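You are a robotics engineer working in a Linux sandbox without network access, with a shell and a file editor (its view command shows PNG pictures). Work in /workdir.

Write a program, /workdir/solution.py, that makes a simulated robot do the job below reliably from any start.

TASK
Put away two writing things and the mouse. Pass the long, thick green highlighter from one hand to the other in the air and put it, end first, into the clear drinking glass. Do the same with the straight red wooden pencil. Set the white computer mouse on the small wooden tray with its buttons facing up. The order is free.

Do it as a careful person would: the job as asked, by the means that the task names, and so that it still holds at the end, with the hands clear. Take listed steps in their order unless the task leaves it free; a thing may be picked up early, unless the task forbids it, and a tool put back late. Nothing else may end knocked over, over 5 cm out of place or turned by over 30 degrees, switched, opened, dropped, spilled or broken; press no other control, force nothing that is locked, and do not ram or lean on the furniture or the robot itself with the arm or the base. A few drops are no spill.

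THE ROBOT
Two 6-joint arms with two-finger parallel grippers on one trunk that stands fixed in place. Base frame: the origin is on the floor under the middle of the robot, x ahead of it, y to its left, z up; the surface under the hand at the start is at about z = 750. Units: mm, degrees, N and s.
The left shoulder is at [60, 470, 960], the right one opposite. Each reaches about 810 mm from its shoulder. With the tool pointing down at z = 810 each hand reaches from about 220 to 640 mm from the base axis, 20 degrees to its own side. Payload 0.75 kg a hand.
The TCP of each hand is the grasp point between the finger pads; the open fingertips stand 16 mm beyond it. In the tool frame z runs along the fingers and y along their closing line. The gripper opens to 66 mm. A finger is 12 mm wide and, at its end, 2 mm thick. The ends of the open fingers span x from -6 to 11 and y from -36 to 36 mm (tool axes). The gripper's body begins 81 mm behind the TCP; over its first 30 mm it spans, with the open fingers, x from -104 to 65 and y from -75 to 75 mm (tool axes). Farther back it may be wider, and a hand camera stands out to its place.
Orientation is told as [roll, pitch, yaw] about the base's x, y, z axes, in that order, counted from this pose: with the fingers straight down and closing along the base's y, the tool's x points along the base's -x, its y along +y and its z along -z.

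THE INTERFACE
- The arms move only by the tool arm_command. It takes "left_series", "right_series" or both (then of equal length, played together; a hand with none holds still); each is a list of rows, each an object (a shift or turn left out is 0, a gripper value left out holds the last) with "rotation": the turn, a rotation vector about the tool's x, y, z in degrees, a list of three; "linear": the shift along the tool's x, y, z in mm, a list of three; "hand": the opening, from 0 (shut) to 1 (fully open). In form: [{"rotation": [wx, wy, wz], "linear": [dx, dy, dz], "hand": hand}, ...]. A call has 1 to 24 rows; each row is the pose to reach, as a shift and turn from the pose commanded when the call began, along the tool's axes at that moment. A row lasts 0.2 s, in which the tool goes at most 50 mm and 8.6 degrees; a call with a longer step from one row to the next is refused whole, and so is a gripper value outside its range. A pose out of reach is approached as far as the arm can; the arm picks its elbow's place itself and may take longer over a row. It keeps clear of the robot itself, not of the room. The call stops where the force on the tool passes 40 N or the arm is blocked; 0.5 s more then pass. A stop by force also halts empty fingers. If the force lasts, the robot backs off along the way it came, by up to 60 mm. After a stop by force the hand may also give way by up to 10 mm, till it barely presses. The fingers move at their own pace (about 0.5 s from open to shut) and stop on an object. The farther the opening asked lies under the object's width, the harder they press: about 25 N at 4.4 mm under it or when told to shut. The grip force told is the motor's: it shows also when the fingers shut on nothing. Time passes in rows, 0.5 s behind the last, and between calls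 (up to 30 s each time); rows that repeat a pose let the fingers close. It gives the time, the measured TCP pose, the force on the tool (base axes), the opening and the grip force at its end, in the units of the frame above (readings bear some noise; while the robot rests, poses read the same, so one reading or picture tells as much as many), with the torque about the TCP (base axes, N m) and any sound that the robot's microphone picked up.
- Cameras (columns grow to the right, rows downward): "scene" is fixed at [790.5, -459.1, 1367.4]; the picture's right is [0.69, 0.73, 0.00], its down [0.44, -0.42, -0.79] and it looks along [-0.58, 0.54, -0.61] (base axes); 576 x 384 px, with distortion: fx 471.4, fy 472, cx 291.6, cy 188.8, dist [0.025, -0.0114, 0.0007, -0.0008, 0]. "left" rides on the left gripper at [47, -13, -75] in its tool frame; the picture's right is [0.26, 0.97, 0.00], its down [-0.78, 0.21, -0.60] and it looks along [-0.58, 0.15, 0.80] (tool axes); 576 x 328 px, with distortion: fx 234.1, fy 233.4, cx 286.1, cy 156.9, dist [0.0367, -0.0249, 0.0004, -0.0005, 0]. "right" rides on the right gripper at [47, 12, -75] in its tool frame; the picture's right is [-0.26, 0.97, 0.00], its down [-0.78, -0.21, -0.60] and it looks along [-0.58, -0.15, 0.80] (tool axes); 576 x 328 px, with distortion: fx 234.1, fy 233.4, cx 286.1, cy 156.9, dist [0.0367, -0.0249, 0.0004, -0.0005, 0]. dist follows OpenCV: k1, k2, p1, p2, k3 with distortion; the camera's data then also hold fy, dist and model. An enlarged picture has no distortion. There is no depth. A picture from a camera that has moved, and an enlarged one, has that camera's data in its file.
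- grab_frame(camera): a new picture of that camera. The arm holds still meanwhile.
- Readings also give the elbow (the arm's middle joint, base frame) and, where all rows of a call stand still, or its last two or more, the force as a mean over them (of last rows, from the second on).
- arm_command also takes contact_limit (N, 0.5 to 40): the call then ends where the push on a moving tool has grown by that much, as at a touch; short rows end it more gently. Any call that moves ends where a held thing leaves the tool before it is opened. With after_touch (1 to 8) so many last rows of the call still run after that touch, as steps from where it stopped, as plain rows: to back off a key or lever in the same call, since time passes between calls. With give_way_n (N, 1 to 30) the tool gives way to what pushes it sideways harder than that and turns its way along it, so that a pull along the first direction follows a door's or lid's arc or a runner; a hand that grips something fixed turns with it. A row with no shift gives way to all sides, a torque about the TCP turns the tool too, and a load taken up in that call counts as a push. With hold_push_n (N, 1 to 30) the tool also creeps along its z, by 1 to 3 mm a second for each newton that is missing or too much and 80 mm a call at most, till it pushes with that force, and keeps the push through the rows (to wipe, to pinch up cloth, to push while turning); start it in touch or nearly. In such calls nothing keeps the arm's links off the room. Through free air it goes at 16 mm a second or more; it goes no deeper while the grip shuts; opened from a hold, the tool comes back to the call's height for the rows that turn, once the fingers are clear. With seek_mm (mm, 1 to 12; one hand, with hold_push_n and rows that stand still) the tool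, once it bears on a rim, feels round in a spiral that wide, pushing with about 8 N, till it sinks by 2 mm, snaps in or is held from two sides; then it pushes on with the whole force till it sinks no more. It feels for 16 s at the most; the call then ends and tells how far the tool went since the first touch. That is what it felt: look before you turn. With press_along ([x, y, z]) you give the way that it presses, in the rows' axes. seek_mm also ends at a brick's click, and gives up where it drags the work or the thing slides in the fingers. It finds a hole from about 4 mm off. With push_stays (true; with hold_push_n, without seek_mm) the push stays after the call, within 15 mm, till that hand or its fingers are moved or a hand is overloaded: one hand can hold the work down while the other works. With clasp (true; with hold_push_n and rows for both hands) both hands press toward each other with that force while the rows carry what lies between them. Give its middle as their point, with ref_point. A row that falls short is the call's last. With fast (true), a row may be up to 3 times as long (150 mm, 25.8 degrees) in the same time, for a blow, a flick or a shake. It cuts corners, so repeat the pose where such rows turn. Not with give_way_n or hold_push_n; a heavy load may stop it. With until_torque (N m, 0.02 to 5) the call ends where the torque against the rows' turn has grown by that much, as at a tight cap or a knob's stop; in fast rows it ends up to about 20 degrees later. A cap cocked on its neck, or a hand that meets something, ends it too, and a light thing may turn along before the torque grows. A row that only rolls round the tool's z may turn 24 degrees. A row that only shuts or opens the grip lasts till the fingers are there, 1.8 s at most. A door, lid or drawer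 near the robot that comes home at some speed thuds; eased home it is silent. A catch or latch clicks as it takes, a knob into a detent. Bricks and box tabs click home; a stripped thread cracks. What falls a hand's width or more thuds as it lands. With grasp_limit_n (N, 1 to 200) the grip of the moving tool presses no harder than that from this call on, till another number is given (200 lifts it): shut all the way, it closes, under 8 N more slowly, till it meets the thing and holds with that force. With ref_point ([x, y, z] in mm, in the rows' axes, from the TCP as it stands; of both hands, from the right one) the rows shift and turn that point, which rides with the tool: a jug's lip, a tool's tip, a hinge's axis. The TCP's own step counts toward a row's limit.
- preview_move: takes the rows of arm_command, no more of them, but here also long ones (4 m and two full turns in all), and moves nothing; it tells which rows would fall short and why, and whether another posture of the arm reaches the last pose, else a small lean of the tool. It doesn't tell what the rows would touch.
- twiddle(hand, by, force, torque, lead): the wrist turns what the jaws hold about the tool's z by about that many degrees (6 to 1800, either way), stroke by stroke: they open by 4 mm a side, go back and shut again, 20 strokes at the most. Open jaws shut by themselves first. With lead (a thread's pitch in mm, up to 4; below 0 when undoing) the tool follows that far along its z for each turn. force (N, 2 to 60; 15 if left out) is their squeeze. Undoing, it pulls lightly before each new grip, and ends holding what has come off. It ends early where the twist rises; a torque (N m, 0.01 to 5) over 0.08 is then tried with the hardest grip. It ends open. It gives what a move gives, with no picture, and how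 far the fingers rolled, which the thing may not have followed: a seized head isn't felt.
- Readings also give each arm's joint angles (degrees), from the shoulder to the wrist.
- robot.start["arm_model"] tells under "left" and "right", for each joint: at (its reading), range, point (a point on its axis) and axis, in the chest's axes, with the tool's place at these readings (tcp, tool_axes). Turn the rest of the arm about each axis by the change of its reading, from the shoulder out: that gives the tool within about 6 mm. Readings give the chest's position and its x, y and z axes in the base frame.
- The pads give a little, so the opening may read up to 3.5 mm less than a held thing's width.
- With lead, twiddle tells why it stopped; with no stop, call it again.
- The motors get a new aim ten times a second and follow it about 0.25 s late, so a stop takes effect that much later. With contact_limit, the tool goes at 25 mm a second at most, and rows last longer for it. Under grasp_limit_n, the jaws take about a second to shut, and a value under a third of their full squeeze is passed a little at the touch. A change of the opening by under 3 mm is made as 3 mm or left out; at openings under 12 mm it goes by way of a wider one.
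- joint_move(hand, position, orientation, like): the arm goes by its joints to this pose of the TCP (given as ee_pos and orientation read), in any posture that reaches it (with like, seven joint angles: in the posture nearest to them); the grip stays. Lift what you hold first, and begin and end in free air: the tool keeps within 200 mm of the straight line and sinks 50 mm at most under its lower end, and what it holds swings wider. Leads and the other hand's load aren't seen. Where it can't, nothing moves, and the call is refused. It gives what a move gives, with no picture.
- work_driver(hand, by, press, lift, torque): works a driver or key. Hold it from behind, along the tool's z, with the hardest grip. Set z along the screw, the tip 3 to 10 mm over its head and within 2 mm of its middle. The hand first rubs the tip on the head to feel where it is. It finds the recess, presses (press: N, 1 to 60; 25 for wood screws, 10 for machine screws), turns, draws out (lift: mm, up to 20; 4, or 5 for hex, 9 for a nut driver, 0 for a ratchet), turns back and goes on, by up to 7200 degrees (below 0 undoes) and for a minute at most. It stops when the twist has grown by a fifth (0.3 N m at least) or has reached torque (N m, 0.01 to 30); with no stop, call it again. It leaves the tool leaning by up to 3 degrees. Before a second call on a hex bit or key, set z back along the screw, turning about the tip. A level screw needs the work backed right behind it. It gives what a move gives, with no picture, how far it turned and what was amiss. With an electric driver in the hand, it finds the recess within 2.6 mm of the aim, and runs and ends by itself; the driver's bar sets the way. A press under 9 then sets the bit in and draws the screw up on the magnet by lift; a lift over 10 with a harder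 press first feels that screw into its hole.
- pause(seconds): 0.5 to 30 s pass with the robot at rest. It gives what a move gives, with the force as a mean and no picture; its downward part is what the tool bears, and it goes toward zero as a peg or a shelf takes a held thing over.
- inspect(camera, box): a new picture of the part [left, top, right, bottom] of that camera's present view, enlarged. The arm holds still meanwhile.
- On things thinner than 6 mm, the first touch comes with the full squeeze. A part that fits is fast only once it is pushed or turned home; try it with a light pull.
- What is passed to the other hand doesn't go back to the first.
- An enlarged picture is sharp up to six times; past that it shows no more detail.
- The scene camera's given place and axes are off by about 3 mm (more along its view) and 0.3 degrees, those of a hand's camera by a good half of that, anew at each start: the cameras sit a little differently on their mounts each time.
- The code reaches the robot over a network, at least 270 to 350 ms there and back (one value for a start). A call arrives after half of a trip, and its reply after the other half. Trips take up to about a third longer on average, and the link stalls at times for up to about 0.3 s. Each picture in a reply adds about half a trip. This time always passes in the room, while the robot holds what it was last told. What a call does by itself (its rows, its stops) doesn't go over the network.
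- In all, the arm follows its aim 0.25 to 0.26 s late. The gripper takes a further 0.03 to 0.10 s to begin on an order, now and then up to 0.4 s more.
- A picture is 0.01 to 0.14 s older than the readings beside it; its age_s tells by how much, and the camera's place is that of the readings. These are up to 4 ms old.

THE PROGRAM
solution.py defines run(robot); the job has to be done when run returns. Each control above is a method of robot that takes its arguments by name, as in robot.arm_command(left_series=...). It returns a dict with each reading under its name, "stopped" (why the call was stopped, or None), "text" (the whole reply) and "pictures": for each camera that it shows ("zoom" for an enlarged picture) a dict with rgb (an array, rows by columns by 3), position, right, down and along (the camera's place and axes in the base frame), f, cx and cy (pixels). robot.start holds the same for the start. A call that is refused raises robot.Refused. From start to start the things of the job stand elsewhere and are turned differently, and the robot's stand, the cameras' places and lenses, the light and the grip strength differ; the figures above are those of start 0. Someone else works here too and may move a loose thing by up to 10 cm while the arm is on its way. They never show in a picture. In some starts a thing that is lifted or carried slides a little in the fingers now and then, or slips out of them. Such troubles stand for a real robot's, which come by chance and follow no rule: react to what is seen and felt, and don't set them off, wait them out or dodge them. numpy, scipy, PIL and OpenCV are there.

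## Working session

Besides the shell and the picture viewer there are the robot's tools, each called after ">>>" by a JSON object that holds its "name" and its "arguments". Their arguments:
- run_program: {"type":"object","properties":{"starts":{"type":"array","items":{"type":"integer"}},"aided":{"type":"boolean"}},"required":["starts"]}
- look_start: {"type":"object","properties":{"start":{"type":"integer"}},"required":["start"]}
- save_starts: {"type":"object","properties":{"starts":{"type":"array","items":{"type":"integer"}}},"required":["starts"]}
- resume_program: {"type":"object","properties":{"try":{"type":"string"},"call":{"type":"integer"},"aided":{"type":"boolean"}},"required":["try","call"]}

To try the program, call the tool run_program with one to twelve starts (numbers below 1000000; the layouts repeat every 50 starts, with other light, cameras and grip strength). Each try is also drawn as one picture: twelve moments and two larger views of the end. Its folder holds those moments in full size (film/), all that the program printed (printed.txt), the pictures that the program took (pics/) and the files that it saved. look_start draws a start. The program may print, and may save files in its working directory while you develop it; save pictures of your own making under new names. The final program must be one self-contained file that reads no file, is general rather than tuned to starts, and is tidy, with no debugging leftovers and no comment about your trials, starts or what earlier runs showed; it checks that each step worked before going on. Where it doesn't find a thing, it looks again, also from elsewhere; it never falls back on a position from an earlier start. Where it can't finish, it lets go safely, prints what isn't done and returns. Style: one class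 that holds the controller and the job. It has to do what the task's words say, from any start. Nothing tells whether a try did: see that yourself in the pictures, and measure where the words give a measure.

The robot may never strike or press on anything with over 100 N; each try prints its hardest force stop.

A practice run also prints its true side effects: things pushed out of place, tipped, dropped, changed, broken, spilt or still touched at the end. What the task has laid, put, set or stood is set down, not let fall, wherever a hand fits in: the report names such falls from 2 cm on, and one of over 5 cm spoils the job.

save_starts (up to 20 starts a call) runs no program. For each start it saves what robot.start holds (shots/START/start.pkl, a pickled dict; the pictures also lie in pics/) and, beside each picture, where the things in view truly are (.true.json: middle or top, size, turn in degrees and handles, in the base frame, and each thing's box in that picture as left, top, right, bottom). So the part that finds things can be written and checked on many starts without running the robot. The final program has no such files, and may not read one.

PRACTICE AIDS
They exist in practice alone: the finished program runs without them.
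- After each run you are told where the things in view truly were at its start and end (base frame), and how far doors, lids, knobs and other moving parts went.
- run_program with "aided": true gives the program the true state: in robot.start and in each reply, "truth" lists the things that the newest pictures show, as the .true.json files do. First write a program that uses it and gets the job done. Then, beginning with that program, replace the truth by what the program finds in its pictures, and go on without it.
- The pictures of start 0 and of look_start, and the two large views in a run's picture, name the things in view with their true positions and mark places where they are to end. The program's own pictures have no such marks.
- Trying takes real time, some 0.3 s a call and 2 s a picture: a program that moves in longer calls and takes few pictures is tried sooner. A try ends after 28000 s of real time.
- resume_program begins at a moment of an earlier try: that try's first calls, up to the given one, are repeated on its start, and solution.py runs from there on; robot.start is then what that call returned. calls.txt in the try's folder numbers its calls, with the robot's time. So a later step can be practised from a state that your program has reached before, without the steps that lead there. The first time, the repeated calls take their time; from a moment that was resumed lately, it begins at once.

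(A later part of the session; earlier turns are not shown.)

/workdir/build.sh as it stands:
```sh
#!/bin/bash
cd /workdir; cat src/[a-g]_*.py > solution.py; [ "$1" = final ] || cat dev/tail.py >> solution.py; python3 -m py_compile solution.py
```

```bash
cd /workdir && ./build.sh final && sed -n 1,380p solution.py
```

```text
"""Puts the mouse on the tray, and passes the highlighter and the pencil into the glass.

One Gaussian belief holds what is not known exactly: the offsets of the joints and the cameras,
and where the things lie on the table or sit in the fingers. Each picture refines it by fitting
the things' edges. Poses are 4 x 4 frames; lengths are in mm and angles in degrees.
"""
import itertools
from functools import partial
from types import SimpleNamespace as Record

import cv2
import numpy as np
from numpy.linalg import inv, norm
from scipy.ndimage import gaussian_filter1d
from scipy.spatial import ConvexHull
from scipy.spatial.distance import cdist
from scipy.spatial.transform import Rotation

HANDS = ("left", "right")
JOINTS = [0, 1, 3, 4, 5, 6]  # the real joints among the seven readings
TABLE = 750.0
FULL_OPENING = 66.0
FINGERTIP = 16.0  # how far the fingers reach beyond the TCP
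DOWN = np.diag([-1.0, 1.0, -1.0])  # the tool's axes at roll = pitch = yaw = 0


# ---------------------------------------------------------------- geometry

def turn(*vector):
    return cv2.Rodrigues(np.radians(np.array(vector, float)))[0]


def frame(origin=(0, 0, 0), axes=np.eye(3)):
    pose = np.eye(4)
    pose[:3, :3], pose[:3, 3] = axes, origin
    return pose


def nudge(six):
    """The frame of a shift and a rotation vector."""
    return frame(six[:3], turn(*six[3:]))


def between(start, end):
    """The shift and rotation vector, in the start's axes, that lead to the end."""
    step = inv(start) @ end
    return np.r_[step[:3, 3], Rotation.from_matrix(step[:3, :3]).as_rotvec(degrees=True)]


def place(pose, points):
    return np.asarray(points, float) @ pose[:3, :3].T + pose[:3, 3]


def heading(vector):
    return np.degrees(np.arctan2(vector[1], vector[0]))


def direction(azimuth, elevation=0):
    return turn(0, 0, azimuth) @ turn(0, -elevation, 0)[:, 0]


def raised(pose, height):
    return frame((0, 0, height)) @ pose


def other(hand):
    return HANDS[1 - HANDS.index(hand)]


def block(xs, ys, zs):
    return np.array(list(itertools.product(xs, ys, zs)), float)


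def ring(x, radius, count=24):
    """A closed circle round the x axis."""
    angle = np.linspace(0, 2 * np.pi, count + 1)
    return np.c_[np.full(count + 1, x), radius * np.cos(angle), radius * np.sin(angle)]


def solid(corners):
    """A convex body: its corners, its face planes and points along its edges."""
    hull = ConvexHull(corners)
    sides = np.unique(np.sort(np.vstack([hull.simplices[:, pair] for pair in ([0, 1], [1, 2], [2, 0])])), axis=0)
    cloud = np.vstack([np.linspace(a, b, 2 + int(norm(a - b) / 45)) for a, b in hull.points[sides]])
    return Record(corners=hull.points[hull.vertices], planes=np.unique(hull.equations.round(4), axis=0),
                  cloud=np.unique(cloud.round(1), axis=0))


def outside(body, points):
    """How far, at least, each point lies outside a convex solid."""
    return (points @ body.planes[:, :3].T + body.planes[:, 3]).max(-1)


def screened(body, eye, points, margin):
    """Whether the grown solid stands between the eye and each point."""
    height = body.planes[:, :3] @ eye + body.planes[:, 3] - margin
    rate = (points - eye) @ body.planes[:, :3].T + 1e-9
    crossing = -height / rate
    return np.where(rate < 0, crossing, 0).max(1).clip(0) < np.where(rate > 0, crossing, 1).min(1).clip(None, 1)


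# ---------------------------------------------------------------- shapes

def outline(shade, points, span=(-np.inf, np.inf)):
    """The silhouette of a convex part that is strong in a shade, as far as it lies in a span of x."""
    return Record(kind="outline", shades=shade.split(), points=points, span=span)


def border(shade, points, core=None):
    """A fixed curve with the shade on one side. It shows where it faces away from its core."""
    return Record(kind="border", shades=[shade], points=np.array(points, float), core=core)


def line(width, points, core=None):
    """A thin dark line."""
    return Record(kind="line", shades=["dark"], points=np.array(points, float), core=core, width=width)


def band(shade, x, radius, side):
    """The end of a pen's coloured stretch, which goes on to the given side."""
    return border(shade, ring(x, radius)[::-side], (x, 0, 0))


def oval(length, width, power, count):
    """A closed curve between an ellipse (power 2) and a rectangle."""
    angle = np.linspace(0, 2 * np.pi, count + 1)
    circle = np.c_[np.cos(angle), np.sin(angle)]
    return np.sign(circle) * np.abs(circle) ** (2 / power) * [length / 2, width / 2]


def mouse_top(plan):
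    """The points of the mouse's dome over these places; x points to the buttons."""
    share = (np.abs(plan / [55.4, 28.3]) ** 3.3).sum(1) ** (1 / 3.3)
    return np.c_[plan, 3.5 + (16 - plan[:, 0] / 58) * (1 - share.clip(0, 1) ** 2.75) ** (1 / 2.75)]


MOUSE_SHELL = np.vstack([mouse_top(oval(110.8, 56.6, 3.3, 36) * size) for size in (1, 0.99, 0.96, 0.9, 0.8, 0.6, 0.3)])
MARKER_BARREL = np.vstack([ring(-54, 7.4), ring(56, 8.1), ring(58.6, 7), ring(59.7, 4.5)])
OPAQUE = {"mouse": solid(MOUSE_SHELL[::3]), "highlighter": solid(np.vstack([ring(-61, 8, 8), ring(61, 8, 8)]))}
GLASS_RIM = ring(91.5, 39, 48)[:, [1, 2, 0]]
TRAY_BOX = block((-59.6, 59.6), (-39.6, 39.6), (0.3, 11.5))

# lift: height of the thing's origin when it lies on the table
# opening, loose: of the fingers, to pick it up and to let it go
# grips: how far behind its middle and how high over its underside the fingertips close, the best first
# stub: how much of a pen stays behind the fingers of the hand that takes it over
# patch: shade, height, length, width and squareness of the outline to search for
THINGS = {
    "highlighter": Record(
        lift=8.5, length=122, girth=17, opening=31, loose=31, stub=18,
        grips=[(25, 0), (42, 0), (5, 0), (25, 3), (42, 3)], patch=("green", 8.5, 114, 17, 10),
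        cloud=np.vstack([ring(x, 8.5, 6) for x in np.linspace(-61, 61, 13)]),
        edges=[outline("green", MARKER_BARREL, (-50, 54)), outline("green", MARKER_BARREL, (57, 62)),
               band("green", -54, 7.4, 1), band("green", 14.3, 8, -1), band("green", 17.9, 8, 1)]),
    "pencil": Record(
        lift=4, length=174, girth=8, opening=22, loose=24, stub=28,
        grips=[(25, 0), (45, 0), (5, 0), (62, 0)], patch=("red", 4, 133, 8, 10),
        cloud=np.vstack([ring(x, 4, 4) for x in np.linspace(-87, 87, 22)]),
        edges=[outline("red", np.vstack([ring(-63, 3.2), ring(72.3, 3.2)]), (-61, 67)),
               outline("red", np.vstack([ring(-85.8, 3.5), ring(-77.3, 3.5)])),
               band("red", -63, 3.2, 1), band("red", 72.3, 3.2, -1)]),
    "mouse": Record(
        lift=0, girth=58, opening=66, loose=60.8, grips=[(4, 0), (4, 3), (18, 0), (18, 3), (4, 6), (4, 9)],
        patch=("blue", 9, 112, 58, 2.8), cloud=MOUSE_SHELL[::2],
        edges=[*(outline("blue light dark", MOUSE_SHELL, span) for span in ((-60, -35), (-35, 35), (35, 60))),
               line(0.5, mouse_top(np.linspace((12.2, -22), (12.2, 22), 13)), (12, 0, -25)),
               line(0.5, mouse_top(np.linspace((13, 0), (48, 0), 10)), (20, 0, -60))]),
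    "tray": Record(
        lift=0, patch=("brown", 8, 120, 80, 20), cloud=block(np.linspace(-60, 60, 13), np.linspace(-40, 40, 9), [12]),
        edges=[outline("brown", TRAY_BOX, span) for span in ((-61, -59), (-59, 59), (59, 61))]),
    "glass": Record(
        lift=0, patch=("thread", 91.5, 78, 78, 2),
        cloud=np.vstack([ring(z, 40)[:, [1, 2, 0]] for z in (30, 50, 70, 92)]),
        edges=[line(2.5, GLASS_RIM[start:start + 17], (0, 0, -9000)) for start in (0, 16, 32)]),
}

FINGER_SECTIONS = ((16, -3, 9, 0, 2), (-15, -13, 18, 2, 17), (-55, -25, 33, 6, 27), (-76, -25, 33, 6, 27))
FINGER = np.vstack([block(s[1:3], s[3:5], s[:1]) for s in FINGER_SECTIONS])  # y counts from the pad
FINGERS = {side: solid(FINGER * [1, side, 1]) for side in (1, -1)}
FINGER_EDGE = np.array([[-10.4, 2.3, -10], [-1.3, -0.1, 16], [8, -0.1, 16], [8.3, 1.4, 16], [13.2, 14.1, -10]])
PALM = [solid(corners) for corners in (
    block((-35, 35), (-75, 75), (-103, -78)),      # rail
    block((-104, -30), (-28, 28), (-145, -92)),    # box on the back
    block((35, 70), (-30, 30), (-100, -70)),       # camera
    block((-38, 38), (-45, 45), (-240, -103)))]    # wrist


def finger_edges(width):
    """The outlines of both fingers as the hand's own camera sees them."""
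    points = FINGER_EDGE + [0, width / 2, 0]
    return [border("dark", points), border("dark", points[::-1] * [1, -1, 1])]


def lying(name, pose):
    """The pose of a thing that lies on the table right under this one."""
    return frame((*pose[:2, 3], TABLE + THINGS[name].lift), turn(0, 0, heading(pose[:3, 0])))


PENS = ("highlighter", "pencil")
HOMES = {"mouse": "tray", "highlighter": "glass", "pencil": "glass"}
GLASS_FLOOR, GLASS_TOP = 12.0, 92.0
FLOOR_BORE, TOP_BORE = 31.0, 37.0  # the glass's inner radii
TRAY_SEAT = 9.0  # between the tray's floor and its rim, on which the ends of the mouse come to rest
PAD = np.array([3.0, 0.0, 7.0])  # the middle of the pads in the tool's frame
FIXED_OBSTACLES = np.vstack([
    block(range(620, 760, 35), range(-600, 601, 30), [TABLE + 65]),  # the clutter at the back of the table
    block([172], range(-600, 601, 20), (800, 830, 858)),             # the front and the top of the robot's trunk
    block((100, 135), range(-330, 331, 30), [858])])

HOVER = 45      # height of the fingertips for the look before a grasp
TOUCH = 2.5     # how far under the table the fingertips are aimed, to be sure that they reach it
CARRY = 36      # height at which a thing is carried over the table
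BACK_OFF = 55   # how far a hand stays back from a pen before it takes it and after it lets go
OVER_RIM = 120  # from the floor of the glass to where a pen's lower end starts its way in
RELAY_COST = 7  # of setting a thing down on the way, to take it anew
ATTEMPTS = 7    # for each thing

# Standard deviations of shifts and turns
SCENE_ERROR = [4, 4, 6, 0.35, 0.35, 0.35]
ARM_ERRORS = {"joints": [2, 1.2, 1.2, 4, 2.5, 4], "lens": [1.3, 1.3, 2.5, 0.2, 0.2, 0.2],
              "play": [0.8, 0.8, 0.8, 0.12, 0.12, 0.12]}
LYING = [6, 6, 0.1, 0.1, 0.1, 5]
PROPPED = [8, 8, 6, 7, 7, 6]
NUDGED = [1.5, 1.5, 0, 0, 0, 1.5]
GRIPPED = [2, 0.4, 1.5, 1, 3, 1]
SLID = np.array([4, 0.2, 2.5, 0.5, 5, 0.5])
LEANING = [4, 7, 7, 0.1, 9, 9]
SEATED = [4, 4, 3, 2, 3, 4]
GOOD_SUPPORT = 0.62  # share of a thing's visible edges that a picture has to show
MOST_SURPRISE = 45   # squared standard deviations by which one picture may move the belief


# ---------------------------------------------------------------- pictures

def develop(picture):
    """Takes the distortion out of a picture and splits it into the shades that the things stand out in."""
    focal = np.array([picture["f"], picture.get("fy", picture["f"])])
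    centre = np.array([picture["cx"], picture["cy"]])
    rgb = np.asarray(picture["rgb"], np.float32)
    if picture.get("dist") is not None:
        lens = np.array([[focal[0], 0, centre[0]], [0, focal[1], centre[1]], [0, 0, 1]])
        grid = cv2.initUndistortRectifyMap(lens, np.array(picture["dist"]), None, lens, rgb.shape[1::-1], cv2.CV_32FC1)
        rgb = cv2.remap(rgb, *grid, cv2.INTER_CUBIC, borderMode=cv2.BORDER_REPLICATE).clip(0)
    rgb = cv2.GaussianBlur(rgb, (0, 0), 0.7)
    grey = rgb.mean(2)
    rgb /= np.median(rgb[grey >= np.percentile(grey, 70)], 0) + 1
    red, green, blue = rgb.transpose(2, 0, 1)
    grey = rgb.mean(2)
    dark = -np.log(grey + 0.08)
    shades = {
        "green": 3 * (green - np.maximum(red, blue)) / (green + red + 0.3),
        "red": 2 * (red - green) / (red + green + 0.3),
        "brown": 3 * (red - blue) / (red + blue + 0.3),
        "blue": cv2.GaussianBlur(30 * (blue - (red + green) / 2) / (grey + 0.5), (0, 0), 1).clip(-1, 1.5),
        "dark": dark,
        "light": 2.5 * grey.clip(0, 1.15),
        "thread": 6 * cv2.morphologyEx(dark, cv2.MORPH_TOPHAT, np.ones((7, 7), np.uint8)),
    }
    axes = Rotation.from_matrix(np.c_[picture["right"], picture["down"], picture["along"]]).as_matrix()
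    return Record(shades=shades, focal=focal, centre=centre, size=np.array(grey.shape[::-1]),
                  pose=frame(picture["position"], axes))


def pixels(view, points):
    """Where points that are given in the camera's axes show."""
    return points[..., :2] / np.maximum(points[..., 2:], 5) * view.focal + view.centre


def sample(image, where):
    where = where.astype(np.float32)
    return cv2.remap(image, where[..., 0], where[..., 1], cv2.INTER_LINEAR, borderMode=cv2.BORDER_REPLICATE)


def trace(view, pose, edge):
    """Points along an edge of a thing at this pose before the camera, and the edge's normals in the picture."""
    points = edge.points
    flat = pixels(view, place(pose, points))
    if edge.kind == "outline":
        order = cv2.convexHull(flat.astype(np.float32), returnPoints=False)[:, 0]
        points, flat = points[np.r_[order, order[0]]], flat[np.r_[order, order[0]]]
    steps = np.diff(flat, axis=0)
    lengths = norm(steps, axis=1) + 1e-9
    ends = np.r_[0, np.cumsum(lengths)]
    marks = np.arange(0.5, ends[-1], max(1.0, ends[-1] / 1500))
    piece = np.searchsorted(ends, marks) - 1
    points = points[piece] + np.diff(points, axis=0)[piece] * ((marks - ends[piece]) / lengths[piece])[:, None]
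    normals = steps[piece, ::-1] * [1, -1] / lengths[piece, None]
    seen = place(pose, points)
    shows = (seen[:, 2] > 25) & (np.abs(pixels(view, seen) - view.size / 2) < view.size / 2 - 5).all(1)
    if edge.kind == "outline":
        shows &= (points[:, 0] > edge.span[0]) & (points[:, 0] < edge.span[1])
    elif edge.core is not None:
        facing = seen - place(pose, edge.core)
        shows &= (facing * seen).sum(1) < -0.42 * norm(facing, axis=1) * norm(seen, axis=1)
    keep = np.flatnonzero(shows)
    keep = keep[::max(1, round(np.sqrt(len(keep)) / 5))]
    return points[keep], normals[keep]


def edge_evidence(view, edge, where, normals, reach, blur, scale):
    """From 0 to 1: how much the picture looks like the edge, each half pixel along the normals."""
    offsets = np.arange(-2 * (reach + 12), 2 * (reach + 12) + 1) / 2
    rays = where[:, None] + offsets[:, None] * normals[:, None]
    sideways = normals[:, None, ::-1] * [-1, 1]
    strength = 0
    for shade in edge.shades:
        profile = sum(sample(view.shades[shade], rays + s * sideways) for s in (-1.2, 0, 1.2)) / 3
        if edge.kind == "line":
            profile = gaussian_filter1d(profile, blur + 0.3 * edge.width * scale)
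            flank = int(min(3 + 2 * blur + 1.4 * edge.width * scale, 20))
            peak = profile - np.maximum(np.roll(profile, flank, 1), np.roll(profile, -flank, 1))
            answer = peak * (1 + blur) * (2 + 4 / edge.width)
        else:
            answer = -gaussian_filter1d(profile, 2 * blur, order=1) * (blur + 1) * 7.5
        strength = strength + answer[:, 24:-24].clip(0)
    return strength / (strength + 0.5)


def best_shift(slopes, weights, evidence, start, reach, rng):
    """Searches the whitened state for the step that lays the most edge points on evidence."""
    _, gains, ways = np.linalg.svd(slopes * np.sqrt(weights / weights.sum())[:, None], full_matrices=False)
    count = max(1, np.count_nonzero(gains > 0.05))
    ways, spread = ways[:count], 1 / np.sqrt(1 + (4 * gains[:count] / reach) ** 2)
    effect, known, rows = ways @ slopes.T, ways @ start, np.arange(len(slopes))

    def best(steps):
        column = np.rint(2 * (steps @ effect + reach)).astype(int).clip(0, evidence.shape[1] - 1)
        return steps[np.argmax(evidence[rows, column] @ weights - 0.5 * ((known + steps) ** 2).sum(1))]

    step = np.zeros(count)
    for size in (1.3, 1, 0.5, 0.25):
        step = best(step + np.vstack([np.zeros(count), rng.normal(size=(800, count)) * spread * size]))
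    for way in list(np.diag(spread)) * 2:
        step = best(step + np.linspace(-3, 3, 49)[:, None] * way)
    return step @ ways


def patches(view, camera, thing):
    """The places on the table, the likeliest first, where the picture has an outline like the thing's."""
    shade, height, length, width, power = thing.patch
    cell, border_cells = 2.0, 50
    xs, ys = np.arange(40, 840, cell), np.arange(-660, 660, cell)
    seen = place(inv(camera), block(xs, ys, [TABLE + height])).reshape(len(xs), len(ys), 3)
    where = pixels(view, seen)
    inside = (seen[..., 2] > 25) & (np.abs(where - view.size / 2) < view.size / 2).all(2)
    plan = sample(view.shades[shade], where)
    if shade == "blue":
        pale = (sample(view.shades["light"], where) > 0.75) & (sample(view.shades["brown"], where) < 0.3)
        inside &= cv2.erode((pale & (plan > -0.95)).astype(np.uint8), np.ones((5, 5), np.uint8)) > 0
        plan = 3 * cv2.GaussianBlur(plan, (0, 0), 1)
    else:
        plan = 1.5 * cv2.GaussianBlur((plan - 0.1).clip(0), (0, 0), 0.8)
    plan -= cv2.GaussianBlur(plan, (0, 0), 5)
    if shade == "thread":
        evidence = [np.tanh(3 * plan) * inside] * 16
    else:
        slope = np.stack(np.gradient(plan), -1)
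        evidence = [np.tanh(-10 * slope @ turn(0, 0, 22.5 * k)[:2, 0]) * inside for k in range(16)]
    evidence = np.array(evidence, np.float32)
    curve = oval(length, width, power, 20000)
    run = np.r_[0, np.cumsum(norm(np.diff(curve, axis=0), axis=1))]
    picks = np.searchsorted(run, np.linspace(0, run[-1], 49)[:-1] + 1).clip(1)
    points, normals = curve[picks], (curve[picks] - curve[picks - 1])[:, ::-1] * [1, -1]
    rows, columns = len(xs) - 2 * border_cells, len(ys) - 2 * border_cells
    yaws = [0] if length == width else np.arange(0, 180, 3 if width < 20 else 6)
    scores = np.zeros((len(yaws), rows, columns), np.float32)
    for score, yaw in zip(scores, yaws):
        spin = turn(0, 0, yaw)[:2, :2].T
        for (i, j), normal in zip(np.rint(points @ spin / cell).astype(int) + border_cells, normals @ spin):
            score += evidence[round(heading(normal) / 22.5) % 16, i:i + rows, j:j + columns] / len(points)
    score, which = scores.max(0), scores.argmax(0)
    found = []
    while len(found) < 4 and score.max() > 0.15:
        i, j = np.unravel_index(score.argmax(), score.shape)
        spot = (xs[i + border_cells], ys[j + border_cells], TABLE + thing.lift)
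        found.append(frame(spot, turn(0, 0, yaws[which[i, j]])))
        score[max(i - 20, 0):i + 21, max(j - 20, 0):j + 21] = 0
    return found
```

```bash
cd /workdir && sed -n 381,925p solution.py
```

```text
class DeskTidier:
    """Controls both arms and does the job."""

    def __init__(self, robot):
        self.robot = robot
        self.rng = np.random.default_rng(0)
        self.arms = {hand: self.model_arm(hand) for hand in HANDS}
        self.slots, spreads = {}, []
        for key, spread in [("scene", SCENE_ERROR), *((name, LYING) for name in THINGS),
                            *(((hand, part), spread) for hand in HANDS for part, spread in ARM_ERRORS.items())]:
            self.slots[key] = slice(len(spreads), len(spreads) + 6)
            spreads += spread
        self.mean, self.cov = np.zeros(len(spreads)), np.diag(np.square(spreads))
        self.anchors = {}  # the things whose place is known
        self.takers = {}   # the hand that each pen has been passed to
        self.done = set()
        self.inland = 400  # an x that lies well on the table: amid the things, once they are seen
        self.overview = develop(robot.start["pictures"]["scene"])
        self.note(robot.start)

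    # ------------------------------------------------------------ the robot's body

    def model_arm(self, hand):
        start = self.robot.start
        model = start["arm_model"][hand]
        chest = frame(start["chest position"], np.transpose(start["chest axes"]))
        points = place(chest, model["point"])[JOINTS]
        axes = np.array(model["axis"])[JOINTS] @ chest[:3, :3].T
        axes /= norm(axes, axis=1, keepdims=True)
        links = []
        for near, far, width in ((1, 2, 55), (2, 4, 40)):
            along = points[far] - points[near]
            across = np.cross(axes[1], along) / norm(along)
            box = block((0, 1), (-width, width), (-width, width)) @ np.array([along, across, axes[1]])
            links.append(solid(points[near] + box))
        lens = develop(start["pictures"][hand]).pose
        return Record(
            points=points, axes=axes, links=links, shoulder=points[1],
            zero=np.array(model["at"])[JOINTS], limits=np.array(model["range"])[JOINTS].T,
            home=chest @ frame(model["tcp"], Rotation.from_matrix(np.transpose(model["tool_axes"])).as_matrix()),
            mount=inv(self.read_pose(start, hand)) @ lens, q=None,
            command=self.read_pose(start, hand), aim=np.array(start[hand + "_joint angles"])[JOINTS],
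            sure=False, drive=np.zeros(6))

    @staticmethod
    def read_pose(reply, hand):
        axes = Rotation.from_euler("xyz", reply[hand + "_orientation"], degrees=True).as_matrix()
        return frame(reply[hand + "_ee_pos"], axes @ DOWN)

    def chain(self, hand, q):
        """The tool's pose, each joint's screw (velocity at the origin, spin; per degree) and each link's motion."""
        arm, motion = self.arms[hand], np.eye(4)
        motions = []
        for point, axis, angle in zip(arm.points, arm.axes, q - arm.zero):
            spin = turn(*axis * angle)
            motion = motion @ frame(point - spin @ point, spin)
            motions.append(motion)
        motions = np.array(motions)
        axes = np.einsum("kij,kj->ki", motions[:, :3, :3], arm.axes)
        points = np.einsum("kij,kj->ki", motions[:, :3, :3], arm.points) + motions[:, :3, 3]
        return motion @ arm.home, np.radians(np.c_[np.cross(points, axes), axes].T), motions

    def invert(self, hand, pose, q):
        """The joint angles near q that give the pose, or None."""
        q = np.array(q, float)
        weight = np.array([1, 1, 1, 200, 200, 200])
        for _ in range(25):
            now, screws, _ = self.chain(hand, q)
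            error = np.r_[pose[:3, 3] - now[:3, 3], Rotation.from_matrix(pose[:3, :3] @ now[:3, :3].T).as_rotvec()]
            error *= weight
            if norm(error) < 0.03:
                return q
            slope = np.vstack([screws[:3] + np.cross(screws[3:].T, now[:3, 3]).T, screws[3:]]) * weight[:, None]
            step = np.linalg.solve(slope.T @ slope + 0.003 * np.eye(6), slope.T @ error)
            q += step / max(1, np.abs(step).max() / 30)
            q[2] = max(q[2], self.arms[hand].limits[0, 2])
        return None

    def note(self, reply):
        """Takes in the readings of a reply."""
        self.reading = reply
        for hand in HANDS:
            self.note_pose(hand, self.read_pose(reply, hand), np.array(reply[hand + "_joint angles"])[JOINTS])
        return reply

    def note_pose(self, hand, pose, rough):
        """Sharpens the joint angles by the pose. What is known of the arm's play fades as it moves."""
        arm = self.arms[hand]
        q = self.invert(hand, pose, rough)
        q = rough if q is None or np.abs(q - rough).max() > 3 else q
        if arm.q is not None:
            self.fade((hand, "play"), np.exp(-norm(q - arm.q) / 30), ARM_ERRORS["play"])
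        arm.q = q

    def width(self, hand):
        return self.reading[hand + "_grip_width"]

    def solids(self, hand, q, width):
        """The fingers and the other convex parts of an arm, each with its pose."""
        tool, _, motions = self.chain(hand, q + self.mean[self.slots[hand, "joints"]])
        tool = tool @ nudge(self.mean[self.slots[hand, "play"]])
        return ([(tool @ frame((0, side * width / 2, 0)), body) for side, body in FINGERS.items()]
                + [(tool, body) for body in PALM] + list(zip(motions[1:3], self.arms[hand].links)))

    # ------------------------------------------------------------ the belief

    def fade(self, key, share, spread):
        """Keeps a share of what is known about one part of the state; the rest returns to the given spread."""
        slot = self.slots[key]
        self.mean[slot] *= share
        self.cov[slot] *= share
        self.cov[:, slot] *= share
        self.cov[slot, slot] += (1 - share ** 2) * np.diag(np.square(spread))

    def loosen(self, name, spread):
        self.cov[self.slots[name], self.slots[name]] += np.diag(np.square(spread))

    def lay(self, name, pose, spread=LYING):
        """From now on the thing is believed to rest at about this pose."""
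        self.anchors[name] = Record(hand=None, pivot=pose, rest=np.eye(4))
        self.fade(name, 0, spread)

    def resting(self, name, pose):
        """The pose and the spread for a thing that has come down about here: on the table, or partly on another."""
        pose = lying(name, pose)
        plan = place(pose, THINGS[name].cloud)[:, :2]
        for each in self.anchors if name in HOMES else ():
            under = self.cloud(each)
            if each != name and under[:, 2].max() < TABLE + 35 and cdist(plan, under[:, :2]).min() < 7:
                return raised(pose, 8), np.multiply(PROPPED, [1, 1, 1, 0.01 if name in PENS else 1, 1, 1])
        return pose, LYING

    def attach(self, name, hand, in_tool, pivot, spread):
        """From now on the thing is believed to ride with the hand; it may turn about the pivot."""
        self.anchors[name] = Record(hand=hand, pivot=frame(pivot), rest=inv(frame(pivot)) @ in_tool)
        self.fade(name, 0, spread)

    def bend(self, pose, slopes, key, state):
        """Applies one part of the state to a frame, and notes how the frame moves with it."""
        slot, bent = self.slots[key], pose @ nudge(state[self.slots[key]])
        spins = np.radians(pose[:3, :3])
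        slopes[:, slot] = np.block([[pose[:3, :3], np.cross(bent[:3, 3], spins.T).T], [np.zeros((3, 3)), spins]])
        return bent, slopes

    def locate(self, name, state):
        """The true pose of a hand or a thing, and its screw for each entry of the state."""
        slopes = np.zeros((6, len(self.mean)))
        if name in HANDS:
            slot = self.slots[name, "joints"]
            tool, slopes[:, slot], _ = self.chain(name, self.arms[name].q + state[slot])
            return self.bend(tool, slopes, (name, "play"), state)
        anchor = self.anchors[name]
        parent, slopes = self.locate(anchor.hand, state) if anchor.hand else (np.eye(4), slopes)
        pose, slopes = self.bend(parent @ anchor.pivot, slopes, name, state)
        return pose @ anchor.rest, slopes

    def locate_camera(self, view, state):
        if view.camera == "scene":
            return self.bend(view.pose, np.zeros((6, len(self.mean))), "scene", state)
        tool, slopes = self.locate(view.camera, state)
        return self.bend(tool @ self.arms[view.camera].mount, slopes, (view.camera, "lens"), state)

    def pose(self, name):
        return self.locate(name, self.mean)[0]

    def spot(self, name):
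        return self.pose(name)[:3, 3]

    def cloud(self, name):
        return place(self.pose(name), THINGS[name].cloud)

    def holder(self, name):
        return self.anchors[name].hand if name in self.anchors else None

    def load(self, hand):
        return next((name for name in self.anchors if self.holder(name) == hand), None)

    def in_tool(self, name):
        return inv(self.pose(self.holder(name))) @ self.pose(name)

    def hidden(self, camera, eye, name, points):
        """Which of the thing's points, in the base frame, the robot or another thing hides from a camera."""
        bodies = []
        for hand in HANDS:
            parts = self.solids(hand, self.arms[hand].q, self.width(hand))
            bodies += parts[:2] if hand == camera else parts
        bodies += [(self.pose(each), body) for each, body in OPAQUE.items() if each != name and each in self.anchors]
        covered = np.zeros(len(points), bool)
        for pose, body in bodies:
            own_eye, own_points = place(inv(pose), eye), place(inv(pose), points)
            covered |= screened(body, own_eye, own_points, 1 + 0.006 * norm(own_eye - body.corners.mean(0)))
        return covered

    def edges_in_view(self, view, names, state):
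        """The visible edges of the named things or hands, and how they shift in the picture with the state."""
        camera, camera_slopes = self.locate_camera(view, state)
        found = []
        for index, name in enumerate(names):
            pose, slopes = self.locate(name, state)
            edges = finger_edges(self.width(name)) if name in HANDS else THINGS[name].edges
            for edge in edges:
                points, normals = trace(view, inv(camera) @ pose, edge)
                points = place(pose, points)
                if len(points) and name not in HANDS:
                    shows = ~self.hidden(view.camera, camera[:3, 3], name, points)
                    points, normals = points[shows], normals[shows]
                if len(points) < 3:
                    continue
                seen = place(inv(camera), points)
                sideways = normals * view.focal / seen[:, 2:]
                pull = np.c_[sideways, -(sideways * seen[:, :2]).sum(1) / seen[:, 2]] @ camera[:3, :3].T
                scale = view.focal[0] / seen[:, 2].mean()
                swell = np.zeros((len(points), len(names)))
                swell[:, index] = (0.4 + 0.2 * scale) * (edge.kind != "line")
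                found.append(Record(
                    name=name, edge=edge, where=pixels(view, seen), normals=normals, scale=scale, swell=swell,
                    slopes=np.c_[pull, np.cross(points, pull)] @ (slopes - camera_slopes)))
        return found

    def match(self, view, names):
        """Fits the belief to a picture without adopting the result. Tells how well each thing is borne out."""
        root, size = np.linalg.cholesky(self.cov), len(self.mean)
        state, reach = np.zeros(size + len(names)), None  # whitened; the tail swells each thing's outline
        for stage in range(5):
            edges = self.edges_in_view(view, names, self.mean + root @ state[:size])
            if not edges:
                return Record(support={}, score=0, surprise=0, edges=[])
            slopes = np.vstack([np.c_[e.slopes @ root, e.swell] for e in edges])
            least = 3 + max(e.scale for e in edges)
            reach = int(np.clip(2.5 * norm(slopes, axis=1).max() if stage == 0 else reach / 2.5, least, 70))
            blur = np.clip(reach / 14, 0.8, 3)
            evidence = np.vstack([
                edge_evidence(view, e.edge, e.where + (e.swell @ state[size:])[:, None] * e.normals,
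                              e.normals, reach, blur, e.scale) for e in edges])
            counts = np.concatenate([[len(e.where)] * len(e.where) for e in edges])
            noise = np.concatenate([[0.5 + 0.25 * e.scale] * len(e.where) for e in edges])
            step = np.zeros_like(state)
            if stage < 3:
                step = best_shift(slopes, 4 / np.sqrt(counts), evidence, state, reach, self.rng)
            offsets = np.linspace(-reach, reach, evidence.shape[1])
            for _ in range(4):
                window = np.exp(-0.5 * ((offsets - (slopes @ step)[:, None]) / (blur + noise[:, None])) ** 2)
                votes = (evidence / (1 - evidence)) ** 3 * window
                measured = votes @ offsets / (votes.sum(1) + 1e-9)
                quality = (evidence * window).max(1) * np.exp(-0.1 * ((measured - slopes @ step) / noise) ** 2)
                weights = quality ** 2 / noise ** 2 / np.maximum(1, counts / 12)
                precision = np.eye(len(state)) + slopes.T @ (slopes * weights[:, None])
                step = np.linalg.solve(precision, slopes.T @ (weights * measured) - state)
            state = state + step
        for edge, good in zip(edges, np.split(quality, np.cumsum([len(e.where) for e in edges]))):
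            edge.quality = good
        support = {}
        for name in {e.name for e in edges}:
            own = [e.quality for e in edges if e.name == name]
            if sum(map(len, own)) >= 15:
                support[name] = np.average([np.mean(q > 0.3) for q in own], weights=[len(q) ** 0.5 for q in own])
        return Record(mean=self.mean + root @ state[:size], cov=root @ inv(precision)[:size, :size] @ root.T,
                      support=support, surprise=state[:size] @ state[:size], edges=edges,
                      score=quality @ (4 / np.sqrt(counts)) - 0.5 * state @ state)

    def absorb(self, view, names):
        """Refines the belief by those of the named things that the picture bears out, and returns them."""
        names = list(names)
        while names:
            fit = self.match(view, names)
            names = [name for name in names if name in fit.support]
            weakest = min(names, key=fit.support.get, default=None)
            if names and fit.support[weakest] >= GOOD_SUPPORT and fit.surprise < MOST_SURPRISE:
                self.mean, self.cov = fit.mean, (fit.cov + fit.cov.T) / 2
                return names
            names = [name for name in names if name != weakest]
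        return []

    # ------------------------------------------------------------ planning moves

    def posture(self, hand, pose, near=None):
        """The joint readings at which the tool truly has this pose, or None where the arm can't take it well."""
        arm, offsets = self.arms[hand], self.mean[self.slots[hand, "joints"]]
        pose = pose @ inv(nudge(self.mean[self.slots[hand, "play"]]))
        wrist = place(pose, place(inv(arm.home), arm.points[4])) - arm.shoulder
        if not 170 < norm(wrist) < norm(np.diff(arm.points[[1, 2, 4]], axis=0), axis=1).sum():
            return None
        if near is None:
            seed = np.array([arm.zero[0], 30, 80, 0, 70, 0.0])
            seed[0] += arm.axes[0, 2] * (heading(wrist) - heading(arm.points[4] - arm.shoulder))
            twist = self.chain(hand, seed)[0][:3, :3].T @ pose[:3, :3]
            seed[5] = (arm.axes[5] @ arm.home[:3, 2]) * heading([twist[0, 0] + twist[1, 1], twist[1, 0] - twist[0, 1]])
        q = self.invert(hand, pose, seed if near is None else near + offsets)
        if q is None:
            return None
        q = (q - offsets + 180) % 360 - 180
        within = (q > arm.limits[0] + 4).all() and (q < arm.limits[1] - 4).all()
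        return q if within and q[2] > 27 and q[4] > 14 and abs(q[3]) < 130 else None

    @staticmethod
    def strain(q):
        """A cost for a stretched elbow, a straight wrist and joints near their ends."""
        if q is None:
            return np.inf
        excess = [(50 - q[2]) / 15, (40 - q[4]) / 12, (abs(q[5]) - 130) / 15, (abs(q[3]) - 70) / 25]
        return np.clip(excess, 0, None).sum()

    def obstacles(self, hand, but=(), other_q=None):
        """Points of all that this hand has to keep clear of."""
        things = [self.cloud(name) for name in self.anchors if name not in but and self.holder(name) != hand]
        if other(hand) not in but:
            q = self.arms[other(hand)].q if other_q is None else other_q
            things += [place(pose, body.cloud) for pose, body in self.solids(other(hand), q, self.width(other(hand)))]
        return np.vstack([FIXED_OBSTACLES, *things])

    def clearance(self, hand, q, obstacles, width=None):
        """The gap between the arm with its load and the obstacles, and their height over the table."""
        parts = self.solids(hand, q, self.width(hand) if width is None else width)
        gap = min(outside(body, place(inv(pose), obstacles)).min() for pose, body in parts)
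        points = [place(pose, body.corners) for pose, body in parts]
        if self.load(hand):
            points.append(place(parts[2][0] @ self.in_tool(self.load(hand)), THINGS[self.load(hand)].cloud))
            gap = min(gap, cdist(points[-1], obstacles).min())
        return np.array([gap, np.vstack(points)[:, 2].min() - TABLE])

    def cost(self, hand, pose, obstacles, width=None, least_gap=8):
        """How awkward and how tight a pose is; infinite where it can't be taken."""
        q = self.posture(hand, pose)
        if q is None:
            return np.inf
        gap, height = self.clearance(hand, q, obstacles, width)
        return self.strain(q) + max(0, least_gap + 15 - gap) / 5 if gap > least_gap and height > -4 else np.inf

    @staticmethod
    def cheapest(options, further_cost):
        """Of (cost, option) pairs, the option with the lowest total cost, or None; and that cost."""
        best, lowest = None, np.inf
        for cost, option in sorted(options, key=lambda pair: pair[0]):
            if cost >= lowest:
                break
            total = cost + further_cost(option)
            if total < lowest:
                best, lowest = option, total
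        return best, lowest

    def straight(self, hand, start, end, pace):
        """Postures along the tool's straight line, gathering and losing speed gently; None if it can't be kept."""
        first, last = self.chain(hand, start)[0], self.chain(hand, end)[0]
        steps = 1 + int(max(norm(last[:3, 3] - first[:3, 3]) / pace, norm(end - start) / 6))
        path = []
        for share in (1 - np.cos(np.linspace(0, np.pi, steps + 1)[1:])) / 2:
            blend = start + share * (end - start)
            pose = frame(first[:3, 3] + share * (last[:3, 3] - first[:3, 3]), self.chain(hand, blend)[0][:3, :3])
            q = self.invert(hand, pose, blend)
            if q is None or q[4] < min(12, start[4] - 2) or np.abs(q - blend).max() > 45:
                return None
            if (q != q.clip(*self.arms[hand].limits)).any():
                return None
            path.append(q)
        return path

    def detours(self, hand, start, end):
        """Lists of postures to pass on the way: none, then round by the side, then over the top, ever wider."""
        yield []
        middle = self.chain(hand, (start + end) / 2)[0]
        middle[:3, 3] = (self.chain(hand, start)[0] + self.chain(hand, end)[0])[:3, 3] / 2
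        for shift in itertools.product((-50, -100, 50), (0, -60, 60), [0]):
            via = self.invert(hand, frame(shift) @ middle, (start + end) / 2)
            if via is not None and self.load(hand) == "mouse":
                yield [via]
        for angle in (6, 12, 20, 30):
            start_up, middle_up, end_up = (q + [0, -angle, 0, 0, min(angle, 118 - q[4]), 0]
                                           for q in (start, (start + end) / 2, end))
            yield from ([middle_up], [end_up], [start_up], [start_up, end_up])
        for wide in range(0, 120, 2):
            shifts = map(frame, self.rng.uniform((-wide, -wide, 40), (wide, wide, 160), (2, 3)))
            vias = [self.invert(hand, shift @ self.chain(hand, q)[0], q) for shift, q in zip(shifts, (start, end))]
            yield [via for via in vias if via is not None]

    # ------------------------------------------------------------ moving

    def lag(self, hand, q, drive):
        """How far each joint's aim has to lead it against friction; drive is -1 to 1, the way it is to go."""
        tool, screws, _ = self.chain(hand, q)
        lever = np.degrees(screws[2, 1] + np.cross(screws[3:, 1], place(tool, (0, 0, -120)))[2])
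        ahead = np.array([0.2, -0.15, 0.2, 0.3, 0.37, 0.27])
        back = np.array([-0.23, 0.0054 * lever, -1.05, -0.22, -0.37, -0.33])
        return (ahead + back) / 2 + drive * (ahead - back) / 2

    def went_through(self, hand, reply):
        """Takes in the reply to a move. After a stop, the poses last commanded are only roughly known."""
        self.note(reply)
        if not reply["stopped"] and "out of reach" not in reply["text"]:
            return True
        for each in HANDS if reply["stopped"] else [hand]:
            arm = self.arms[each]
            arm.command, arm.aim, arm.sure = self.read_pose(reply, each), arm.q, False
        return False

    def send(self, hand, aims):
        """Commands the tool through these poses."""
        arm = self.arms[hand]
        poses = [arm.command]
        for aim in aims:
            start, step = poses[-1], between(poses[-1], aim)
            pieces = 1 + int(max(norm(step[:3]) / 45, norm(step[3:]) / 6.8))
            poses += [start @ nudge(step * (k + 1) / pieces) for k in range(pieces)]
        for first in range(1, len(poses), 20):
            steps = [between(arm.command, pose) for pose in poses[first:first + 20]]
            reply = self.robot.arm_command(**{hand + "_series": [
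                {"linear": step[:3].tolist(), "rotation": step[3:].tolist()} for step in steps]})
            arm.command = poses[first:first + 20][-1]
            arrived = self.went_through(hand, reply) and norm(reply[hand + "_ee_pos"] - arm.command[:3, 3]) < 60
            arm.sure &= arrived
            self.check_grips()
            if not arrived:
                raise RuntimeError(f"the {hand} arm fell short of its aim: {reply['stopped'] or 'out of reach'}")

    def steer(self, hand, path, leads):
        """Moves the joints along a path with their aims ahead by these leads. Their slack is first taken up gently."""
        arm = self.arms[hand]
        slack = arm.q + leads[0] - arm.aim
        aims = [arm.aim + share * slack for share in (0.55, 0.82, 0.95) if np.abs(slack).max() > 0.5]
        aims += list(np.add(path, leads))
        arm.aim = aims[-1]
        self.send(hand, [self.chain(hand, q)[0] for q in aims + aims[-1:]])

    def follow(self, hand, path):
        """Moves the joints along a path, making up for their friction."""
        arm, leads = self.arms[hand], []
        for index, q in enumerate(path):
            change = path[min(index + 1, len(path) - 1)] - (path[index - 1] if index else arm.q)
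            arm.drive = np.where(np.abs(change) > 0.1, np.sign(change), arm.drive)
            leads.append(self.lag(hand, q, arm.drive))
        self.steer(hand, path, leads)

    def settle(self, hand, pose, tolerance):
        """Corrects what friction has left over. A joint that turns back stays short at first, so as not to hunt."""
        arm, trim = self.arms[hand], np.zeros(6)
        for _ in range(6):
            goal, miss = self.posture(hand, pose, arm.q), between(self.pose(hand), pose)
            if goal is None or (norm(miss[:3]) < tolerance and norm(miss[3:]) < 0.8 * tolerance):
                return
            error = goal - arm.q
            drive = np.where(np.abs(error) > [0.05, 0.07, 0.08, 0.12, 0.12, 0.25], np.sign(error), 0)
            short = drive * [0.03, 0.2, 0.3, 0.05, 0.18, 0.05]
            trim = np.where(drive == arm.drive, trim + error.clip(-0.6, 0.6), -short) * np.abs(drive)
            arm.drive = drive
            self.steer(hand, [goal], [self.lag(hand, goal, drive) + trim])

    def relax(self, hand):
        """Lets the arm rest where it is, so that it no longer presses on what it touches."""
        self.arms[hand].drive = np.zeros(6)
        self.follow(hand, [self.arms[hand].q])

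    def slide(self, hand, pose, tolerance=None, pace=8):
        """A short, slow, straight move near things."""
        arm = self.arms[hand]
        goal = self.posture(hand, pose, arm.q)
        path = None if goal is None or np.abs(goal - arm.q).max() > 60 else self.straight(hand, arm.q, goal, pace)
        if path is None:
            raise RuntimeError(f"the {hand} hand can't get there in a straight line")
        self.follow(hand, path)
        if tolerance:
            self.settle(hand, pose, tolerance)

    def jump(self, hand, q):
        """A move by the joints in free air, after which the commanded pose is known."""
        arm = self.arms[hand]
        aim = q + self.lag(hand, q, 0)
        pose = self.chain(hand, aim)[0]
        angles = Rotation.from_matrix(pose[:3, :3] @ DOWN).as_euler("xyz", degrees=True)
        reply = self.robot.joint_move(hand=hand, position=pose[:3, 3].tolist(), orientation=angles.tolist(),
                                      like=np.insert(q, 2, 0).tolist())
        arm.command, arm.aim, arm.sure, arm.drive = pose, aim, True, np.zeros(6)
        self.went_through(hand, reply)

    def travel(self, hand, pose, but=()):
        """Goes to a pose by a way that keeps clear of the things, the table and the other arm."""
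        arm, goal = self.arms[hand], self.posture(hand, pose)
        if goal is None:
            raise RuntimeError(f"the {hand} hand can't reach the place")
        if not arm.sure:
            self.jump(hand, arm.q)
        obstacles = self.obstacles(hand, but)
        ends = [(self.chain(hand, q)[0][:3, 3], self.clearance(hand, q, obstacles)) for q in (arm.q, goal)]

        def clear(q):
            """Only near an end of the way that is tight itself may the way be tight."""
            spot = self.chain(hand, q)[0][:3, 3]
            needed = np.min([(20, 60), *(room + (norm(spot - end) / 15, 0) for end, room in ends)], 0) - 3
            return (self.clearance(hand, q, obstacles) > needed).all()

        for vias in self.detours(hand, arm.q, goal):
            stops = [arm.q, *vias, goal]
            legs = [self.straight(hand, a, b, 18 if self.load(hand) else 26) for a, b in zip(stops, stops[1:])]
            if all(legs) and all(map(clear, sum(legs, []))):
                return self.follow(hand, sum(legs, []))
        raise RuntimeError(f"the {hand} hand has no clear way")

    def grip(self, hand, width):
        """Opens or shuts the fingers, once more if a stop has halted them."""
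        rows = [{"hand": float(np.clip(width / FULL_OPENING, 0, 1))}] * 3
        if not any(self.went_through(hand, self.robot.arm_command(**{hand + "_series": rows})) for _ in range(2)):
            raise RuntimeError(f"the {hand} fingers were stopped")

    def open_wide(self, hand):
        if self.width(hand) < FULL_OPENING - 1.5:
            self.grip(hand, FULL_OPENING)

    def check_grips(self):
        """Raises if a thing has slipped out. It is then first looked for on the table under its last place."""
        for hand in HANDS:
            name = self.load(hand)
            if name and self.width(hand) < 0.35 * THINGS[name].girth:
                self.lay(name, *self.resting(name, self.pose(name)))
                raise RuntimeError(f"the {name} has left the {hand} hand")

    def parking(self, hand):
        return frame(self.arms[hand].shoulder + [240, 0, 120], DOWN)

    def park(self, hand):
        if norm(self.spot(hand) - self.parking(hand)[:3, 3]) > 40:
            self.travel(hand, self.parking(hand))

    def make_room(self, hand, spot):
        """Takes a hand out of the way of a place. With a load it stays over the table, and as low as it is."""
        if not self.load(hand):
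            return self.park(hand)
        pose, obstacles = self.pose(hand), self.obstacles(hand)
        places = [np.array([self.inland + x, y, pose[2, 3]]) for x in (-50, 10) for y in range(-300, 301, 50)]
        options = [(max(0, 220 - norm((each - spot)[:2])) / 20 + norm(each - pose[:3, 3]) / 300,
                    frame(each, pose[:3, :3])) for each in places]
        aside, _ = self.cheapest(options, lambda aside: self.cost(hand, aside, obstacles))
        if aside is not None:
            self.travel(hand, aside)

    def withdraw(self, hand, height):
        """Raises the hand straight up, as far of this height as the arm can."""
        arm = self.arms[hand]
        self.follow(hand, self.straight(hand, arm.q, self.lifted(hand, height), 10) or [arm.q])

    def lifted(self, hand, height):
        arm = self.arms[hand]
        q = self.posture(hand, raised(self.pose(hand), height), arm.q)
        return arm.q + np.array([0, -1, 0, 0, 1, 0]) * height / 9 if q is None else q

    # ------------------------------------------------------------ seeing

    def picture(self, camera, box=None):
```

```bash
cd /workdir && sed -n 923,1100p solution.py
```

```text
    # ------------------------------------------------------------ seeing

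    def picture(self, camera, box=None):
        if box is None:
            view = develop(self.robot.grab_frame(camera=camera)["pictures"][camera])
        else:
            view = develop(self.robot.inspect(camera=camera, box=box)["pictures"]["zoom"])
        view.camera = camera
        if camera in HANDS:
            self.note_pose(camera, view.pose @ inv(self.arms[camera].mount), self.arms[camera].q)
        return view

    def close_up(self, point, radius=110):
        """An enlarged picture of the scene round a point; the whole scene where the point lies outside it."""
        seen = place(inv(self.overview.pose), point)
        middle, half = pixels(self.overview, seen), radius * self.overview.focal / max(seen[2], 100)
        box = np.clip([middle - half, middle + half], 0, self.overview.size - 1).astype(int)
        return self.picture("scene", box.ravel().tolist() if (box[1] - box[0]).min() > 20 else None)

    def view_of(self, camera, name):
        if camera in HANDS:
            return self.picture(camera)
        return self.close_up(self.spot(name) + [0, 0, 50 * (name == "glass")])

    def confirm(self, names, cameras):
        """Looks at the named things with each camera in turn. Returns the things that were seen where expected."""
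        seen = set()
        for camera in cameras:
            seen.update(self.absorb(self.view_of(camera, names[0]), self.anchors))
        return seen & set(names)

    def sighted(self, view, name, points):
        """Where these points of a thing lie in the picture, and which of them show there."""
        camera, points = self.locate_camera(view, self.mean)[0], place(self.pose(name), points)
        where = pixels(view, place(inv(camera), points))
        inside = (np.abs(where - view.size / 2) < view.size / 2).all(1)
        return where, inside & ~self.hidden(view.camera, camera[:3, 3], name, points)

    def in_sight(self, view, name):
        """The share of a thing that lies in the picture and is not hidden."""
        return self.sighted(view, name, GLASS_RIM if name == "glass" else THINGS[name].cloud)[1].mean()

    def red_throughout(self, view):
        """Whether red shows all along what is taken for the pencil, which tells it from a bent red lead."""
        where, shows = self.sighted(view, "pencil", block((-82, -55, -35, -15, 5, 25, 45, 65), [0], [0]))
        return (sample(view.shades["red"], where[None])[0][shows] > 0.12).all()

    def adopt(self, view, name, guesses, spread, least_sight=0.7):
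        """Tries each guessed pose against a picture and keeps the best, if the picture bears it out."""
        before = self.mean.copy(), self.cov.copy(), dict(self.anchors)
        best, highest = None, 0
        for guess in guesses:
            self.lay(name, guess, spread)
            fit = self.match(view, [name])
            if fit.support.get(name, 0) > 0.72 and fit.score > highest and self.in_sight(view, name) > least_sight:
                best, highest = (fit, guess), fit.score
        if best is None:
            self.mean, self.cov, self.anchors = before
            return False
        self.lay(name, best[1], spread)
        self.mean, self.cov = best[0].mean, (best[0].cov + best[0].cov.T) / 2
        return True

    def search(self, view, name):
        """Looks for a thing anywhere on the table in this picture."""
        guesses = patches(view, self.locate_camera(view, self.mean)[0], THINGS[name])
        if name == "mouse" and "tray" in self.anchors:
            guesses += [self.pose("tray") @ frame((along, 0, 0)) for along in (0, 25, -25)]
        for guess in guesses:
            near = self.close_up(guess[:3, 3] + [0, 0, THINGS[name].patch[1]]) if view.camera == "scene" else view
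            turns = (0,) if name in ("glass", "tray") else (0, 180)
            guess, spread = self.resting(name, guess)
            if self.adopt(near, name, [guess @ frame(axes=turn(0, 0, angle)) for angle in turns], spread):
                return True
        return False

    def viewpoint(self, hand, target, azimuth, elevation, distance, spin=0):
        """A tool pose whose camera sees the target just beyond the fingertips, looking down along the azimuth."""
        sight = np.array([-0.3, 0, 0.954])
        axes = turn(0, 0, azimuth) @ turn(0, elevation - 72.5, 0) @ DOWN @ turn(*sight * spin)
        return frame(target - axes @ (self.arms[hand].mount[:3, 3] + sight * distance), axes)

    def survey(self, hand, target, aside=0, elevation=70, distance=300, spin=0):
        """Takes a picture of a place on the table with a hand's camera, from as near this angle as the arm gets."""
        obstacles, outward = self.obstacles(hand), target - self.arms[hand].shoulder
        options = []
        for back, lower, further in itertools.product(range(0, 300, 50), (0, 12), (0, 60)):
            pose = self.viewpoint(hand, target - back * direction(heading(outward)), heading(outward) + aside,
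                                  elevation - lower, distance + further, spin)
            options.append((back / 40 + lower / 8 + further / 40, raised(pose, max(0, TABLE + 150 - pose[2, 3]))))
        pose, _ = self.cheapest(options, lambda pose: self.cost(hand, pose, obstacles, least_gap=30))
        if pose is not None:
            self.travel(hand, pose)
        return self.picture(hand)

    def watch(self, hand, target, name, points):
        """Points a free hand's camera at the target, from where it sees these points past the other hand."""
        obstacles = self.obstacles(hand)
        self.open_wide(hand)
        options = []
        for aside, elevation, distance in itertools.product((0, -25, 25, -50, 50), (60, 47, 36), (230, 300, 400)):
            pose = self.viewpoint(hand, target, heading(target - self.arms[hand].shoulder) + aside, elevation, distance)
            covered = self.hidden(hand, place(pose, self.arms[hand].mount[:3, 3]), name, points).mean()
            options.append((10 * covered + distance / 100 + abs(elevation - 50) / 15 + abs(aside) / 60, pose))
        pose, _ = self.cheapest(options, lambda pose: self.cost(hand, pose, obstacles, least_gap=45))
        if pose is not None:
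            self.travel(hand, pose)

    def still_there(self, view, name):
        """Whether the picture shows a loose thing where it was last seen."""
        if name not in self.anchors:
            return False
        self.loosen(name, NUDGED)
        return name in self.absorb(view, self.anchors) and self.in_sight(view, name) > 0.55

    def found_in_scene(self, name):
        if name in self.anchors and self.still_there(self.view_of("scene", name), name):
            return True
        return self.search(self.picture("scene"), name)

    def found_by_hand(self, name, target):
        """Looks at a place from the nearest free hand. What turns up anew has to show from another side as well."""
        hand = min(HANDS, key=lambda hand: (bool(self.load(hand)), norm(self.arms[hand].shoulder - target)))
        if not self.load(other(hand)):
            self.park(other(hand))
        self.open_wide(hand)
        view = self.survey(hand, target, distance=340)
        if self.still_there(view, name):
            return True
        last = self.pose(name) if name in self.anchors else None
        if not self.search(view, name):
            return False
        views = (self.survey(hand, self.spot(name), aside, 58) for aside in (35, -35))
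        if (name != "pencil" or self.red_throughout(view)) and any(self.still_there(each, name) for each in views):
            return True
        self.anchors.pop(name) if last is None else self.lay(name, last)
        return False

    def find(self, name):
        """Makes sure where a loose thing is: where it was last seen, anywhere in the scene, or from the hands."""
        if self.found_in_scene(name):
            return
        places = [np.array([self.inland + x, y, TABLE]) for x in (70, -70) for y in (0, 160, -160, 320, -320)]
        if name in self.anchors:
            places = [self.spot(name)] + sorted(places, key=lambda each: norm(each - self.spot(name)))
        for hand in sorted(HANDS, key=lambda hand: bool(self.load(hand))):
            self.make_room(hand, places[0])
        if self.found_in_scene(name):
            return
        if not any(self.found_by_hand(name, target) for target in places + [each + (70, 80, 0) for each in places]):
            self.anchors.pop(name, None)
            raise RuntimeError(f"the {name} is nowhere to be seen")

    def prepare(self):
        """Maps the things with the scene camera, then finds each arm's offsets by looking at them from all sides."""
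        for hand in HANDS:
            self.jump(hand, self.posture(hand, self.parking(hand)))
        scene = self.picture("scene")
        for name in THINGS:
            self.search(scene, name)
        self.inland = np.mean([self.spot(name)[0] for name in self.anchors] or self.inland)
        for hand, side in zip(HANDS, (1, -1)):
            shoulder = self.arms[hand].shoulder
            nearest = sorted((self.spot(name) for name in self.anchors), key=lambda spot: norm(spot - shoulder))
            target = np.mean(nearest[:3] or [[self.inland, 150 * side, TABLE]], 0)
            for aside, elevation, distance, spin in ((0, 75, 360, 0), (10, 80, 290, 70), (-35, 52, 300, 20),
                                                     (0, 88, 260, -20), (35, 52, 300, -30), (0, 70, 280, -80)):
                view = self.survey(hand, target, aside * side, elevation, distance, spin * side)
                self.absorb(view, [*self.anchors, hand])
            self.park(hand)
        for name in THINGS:
            self.find(name)


    def verify(self, names, cameras):
        """Measures the named things anew, allowing for a nudge or a slide. Raises if one of them isn't seen."""
        missing = list(names)
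        for leeway in (1, 3):
```

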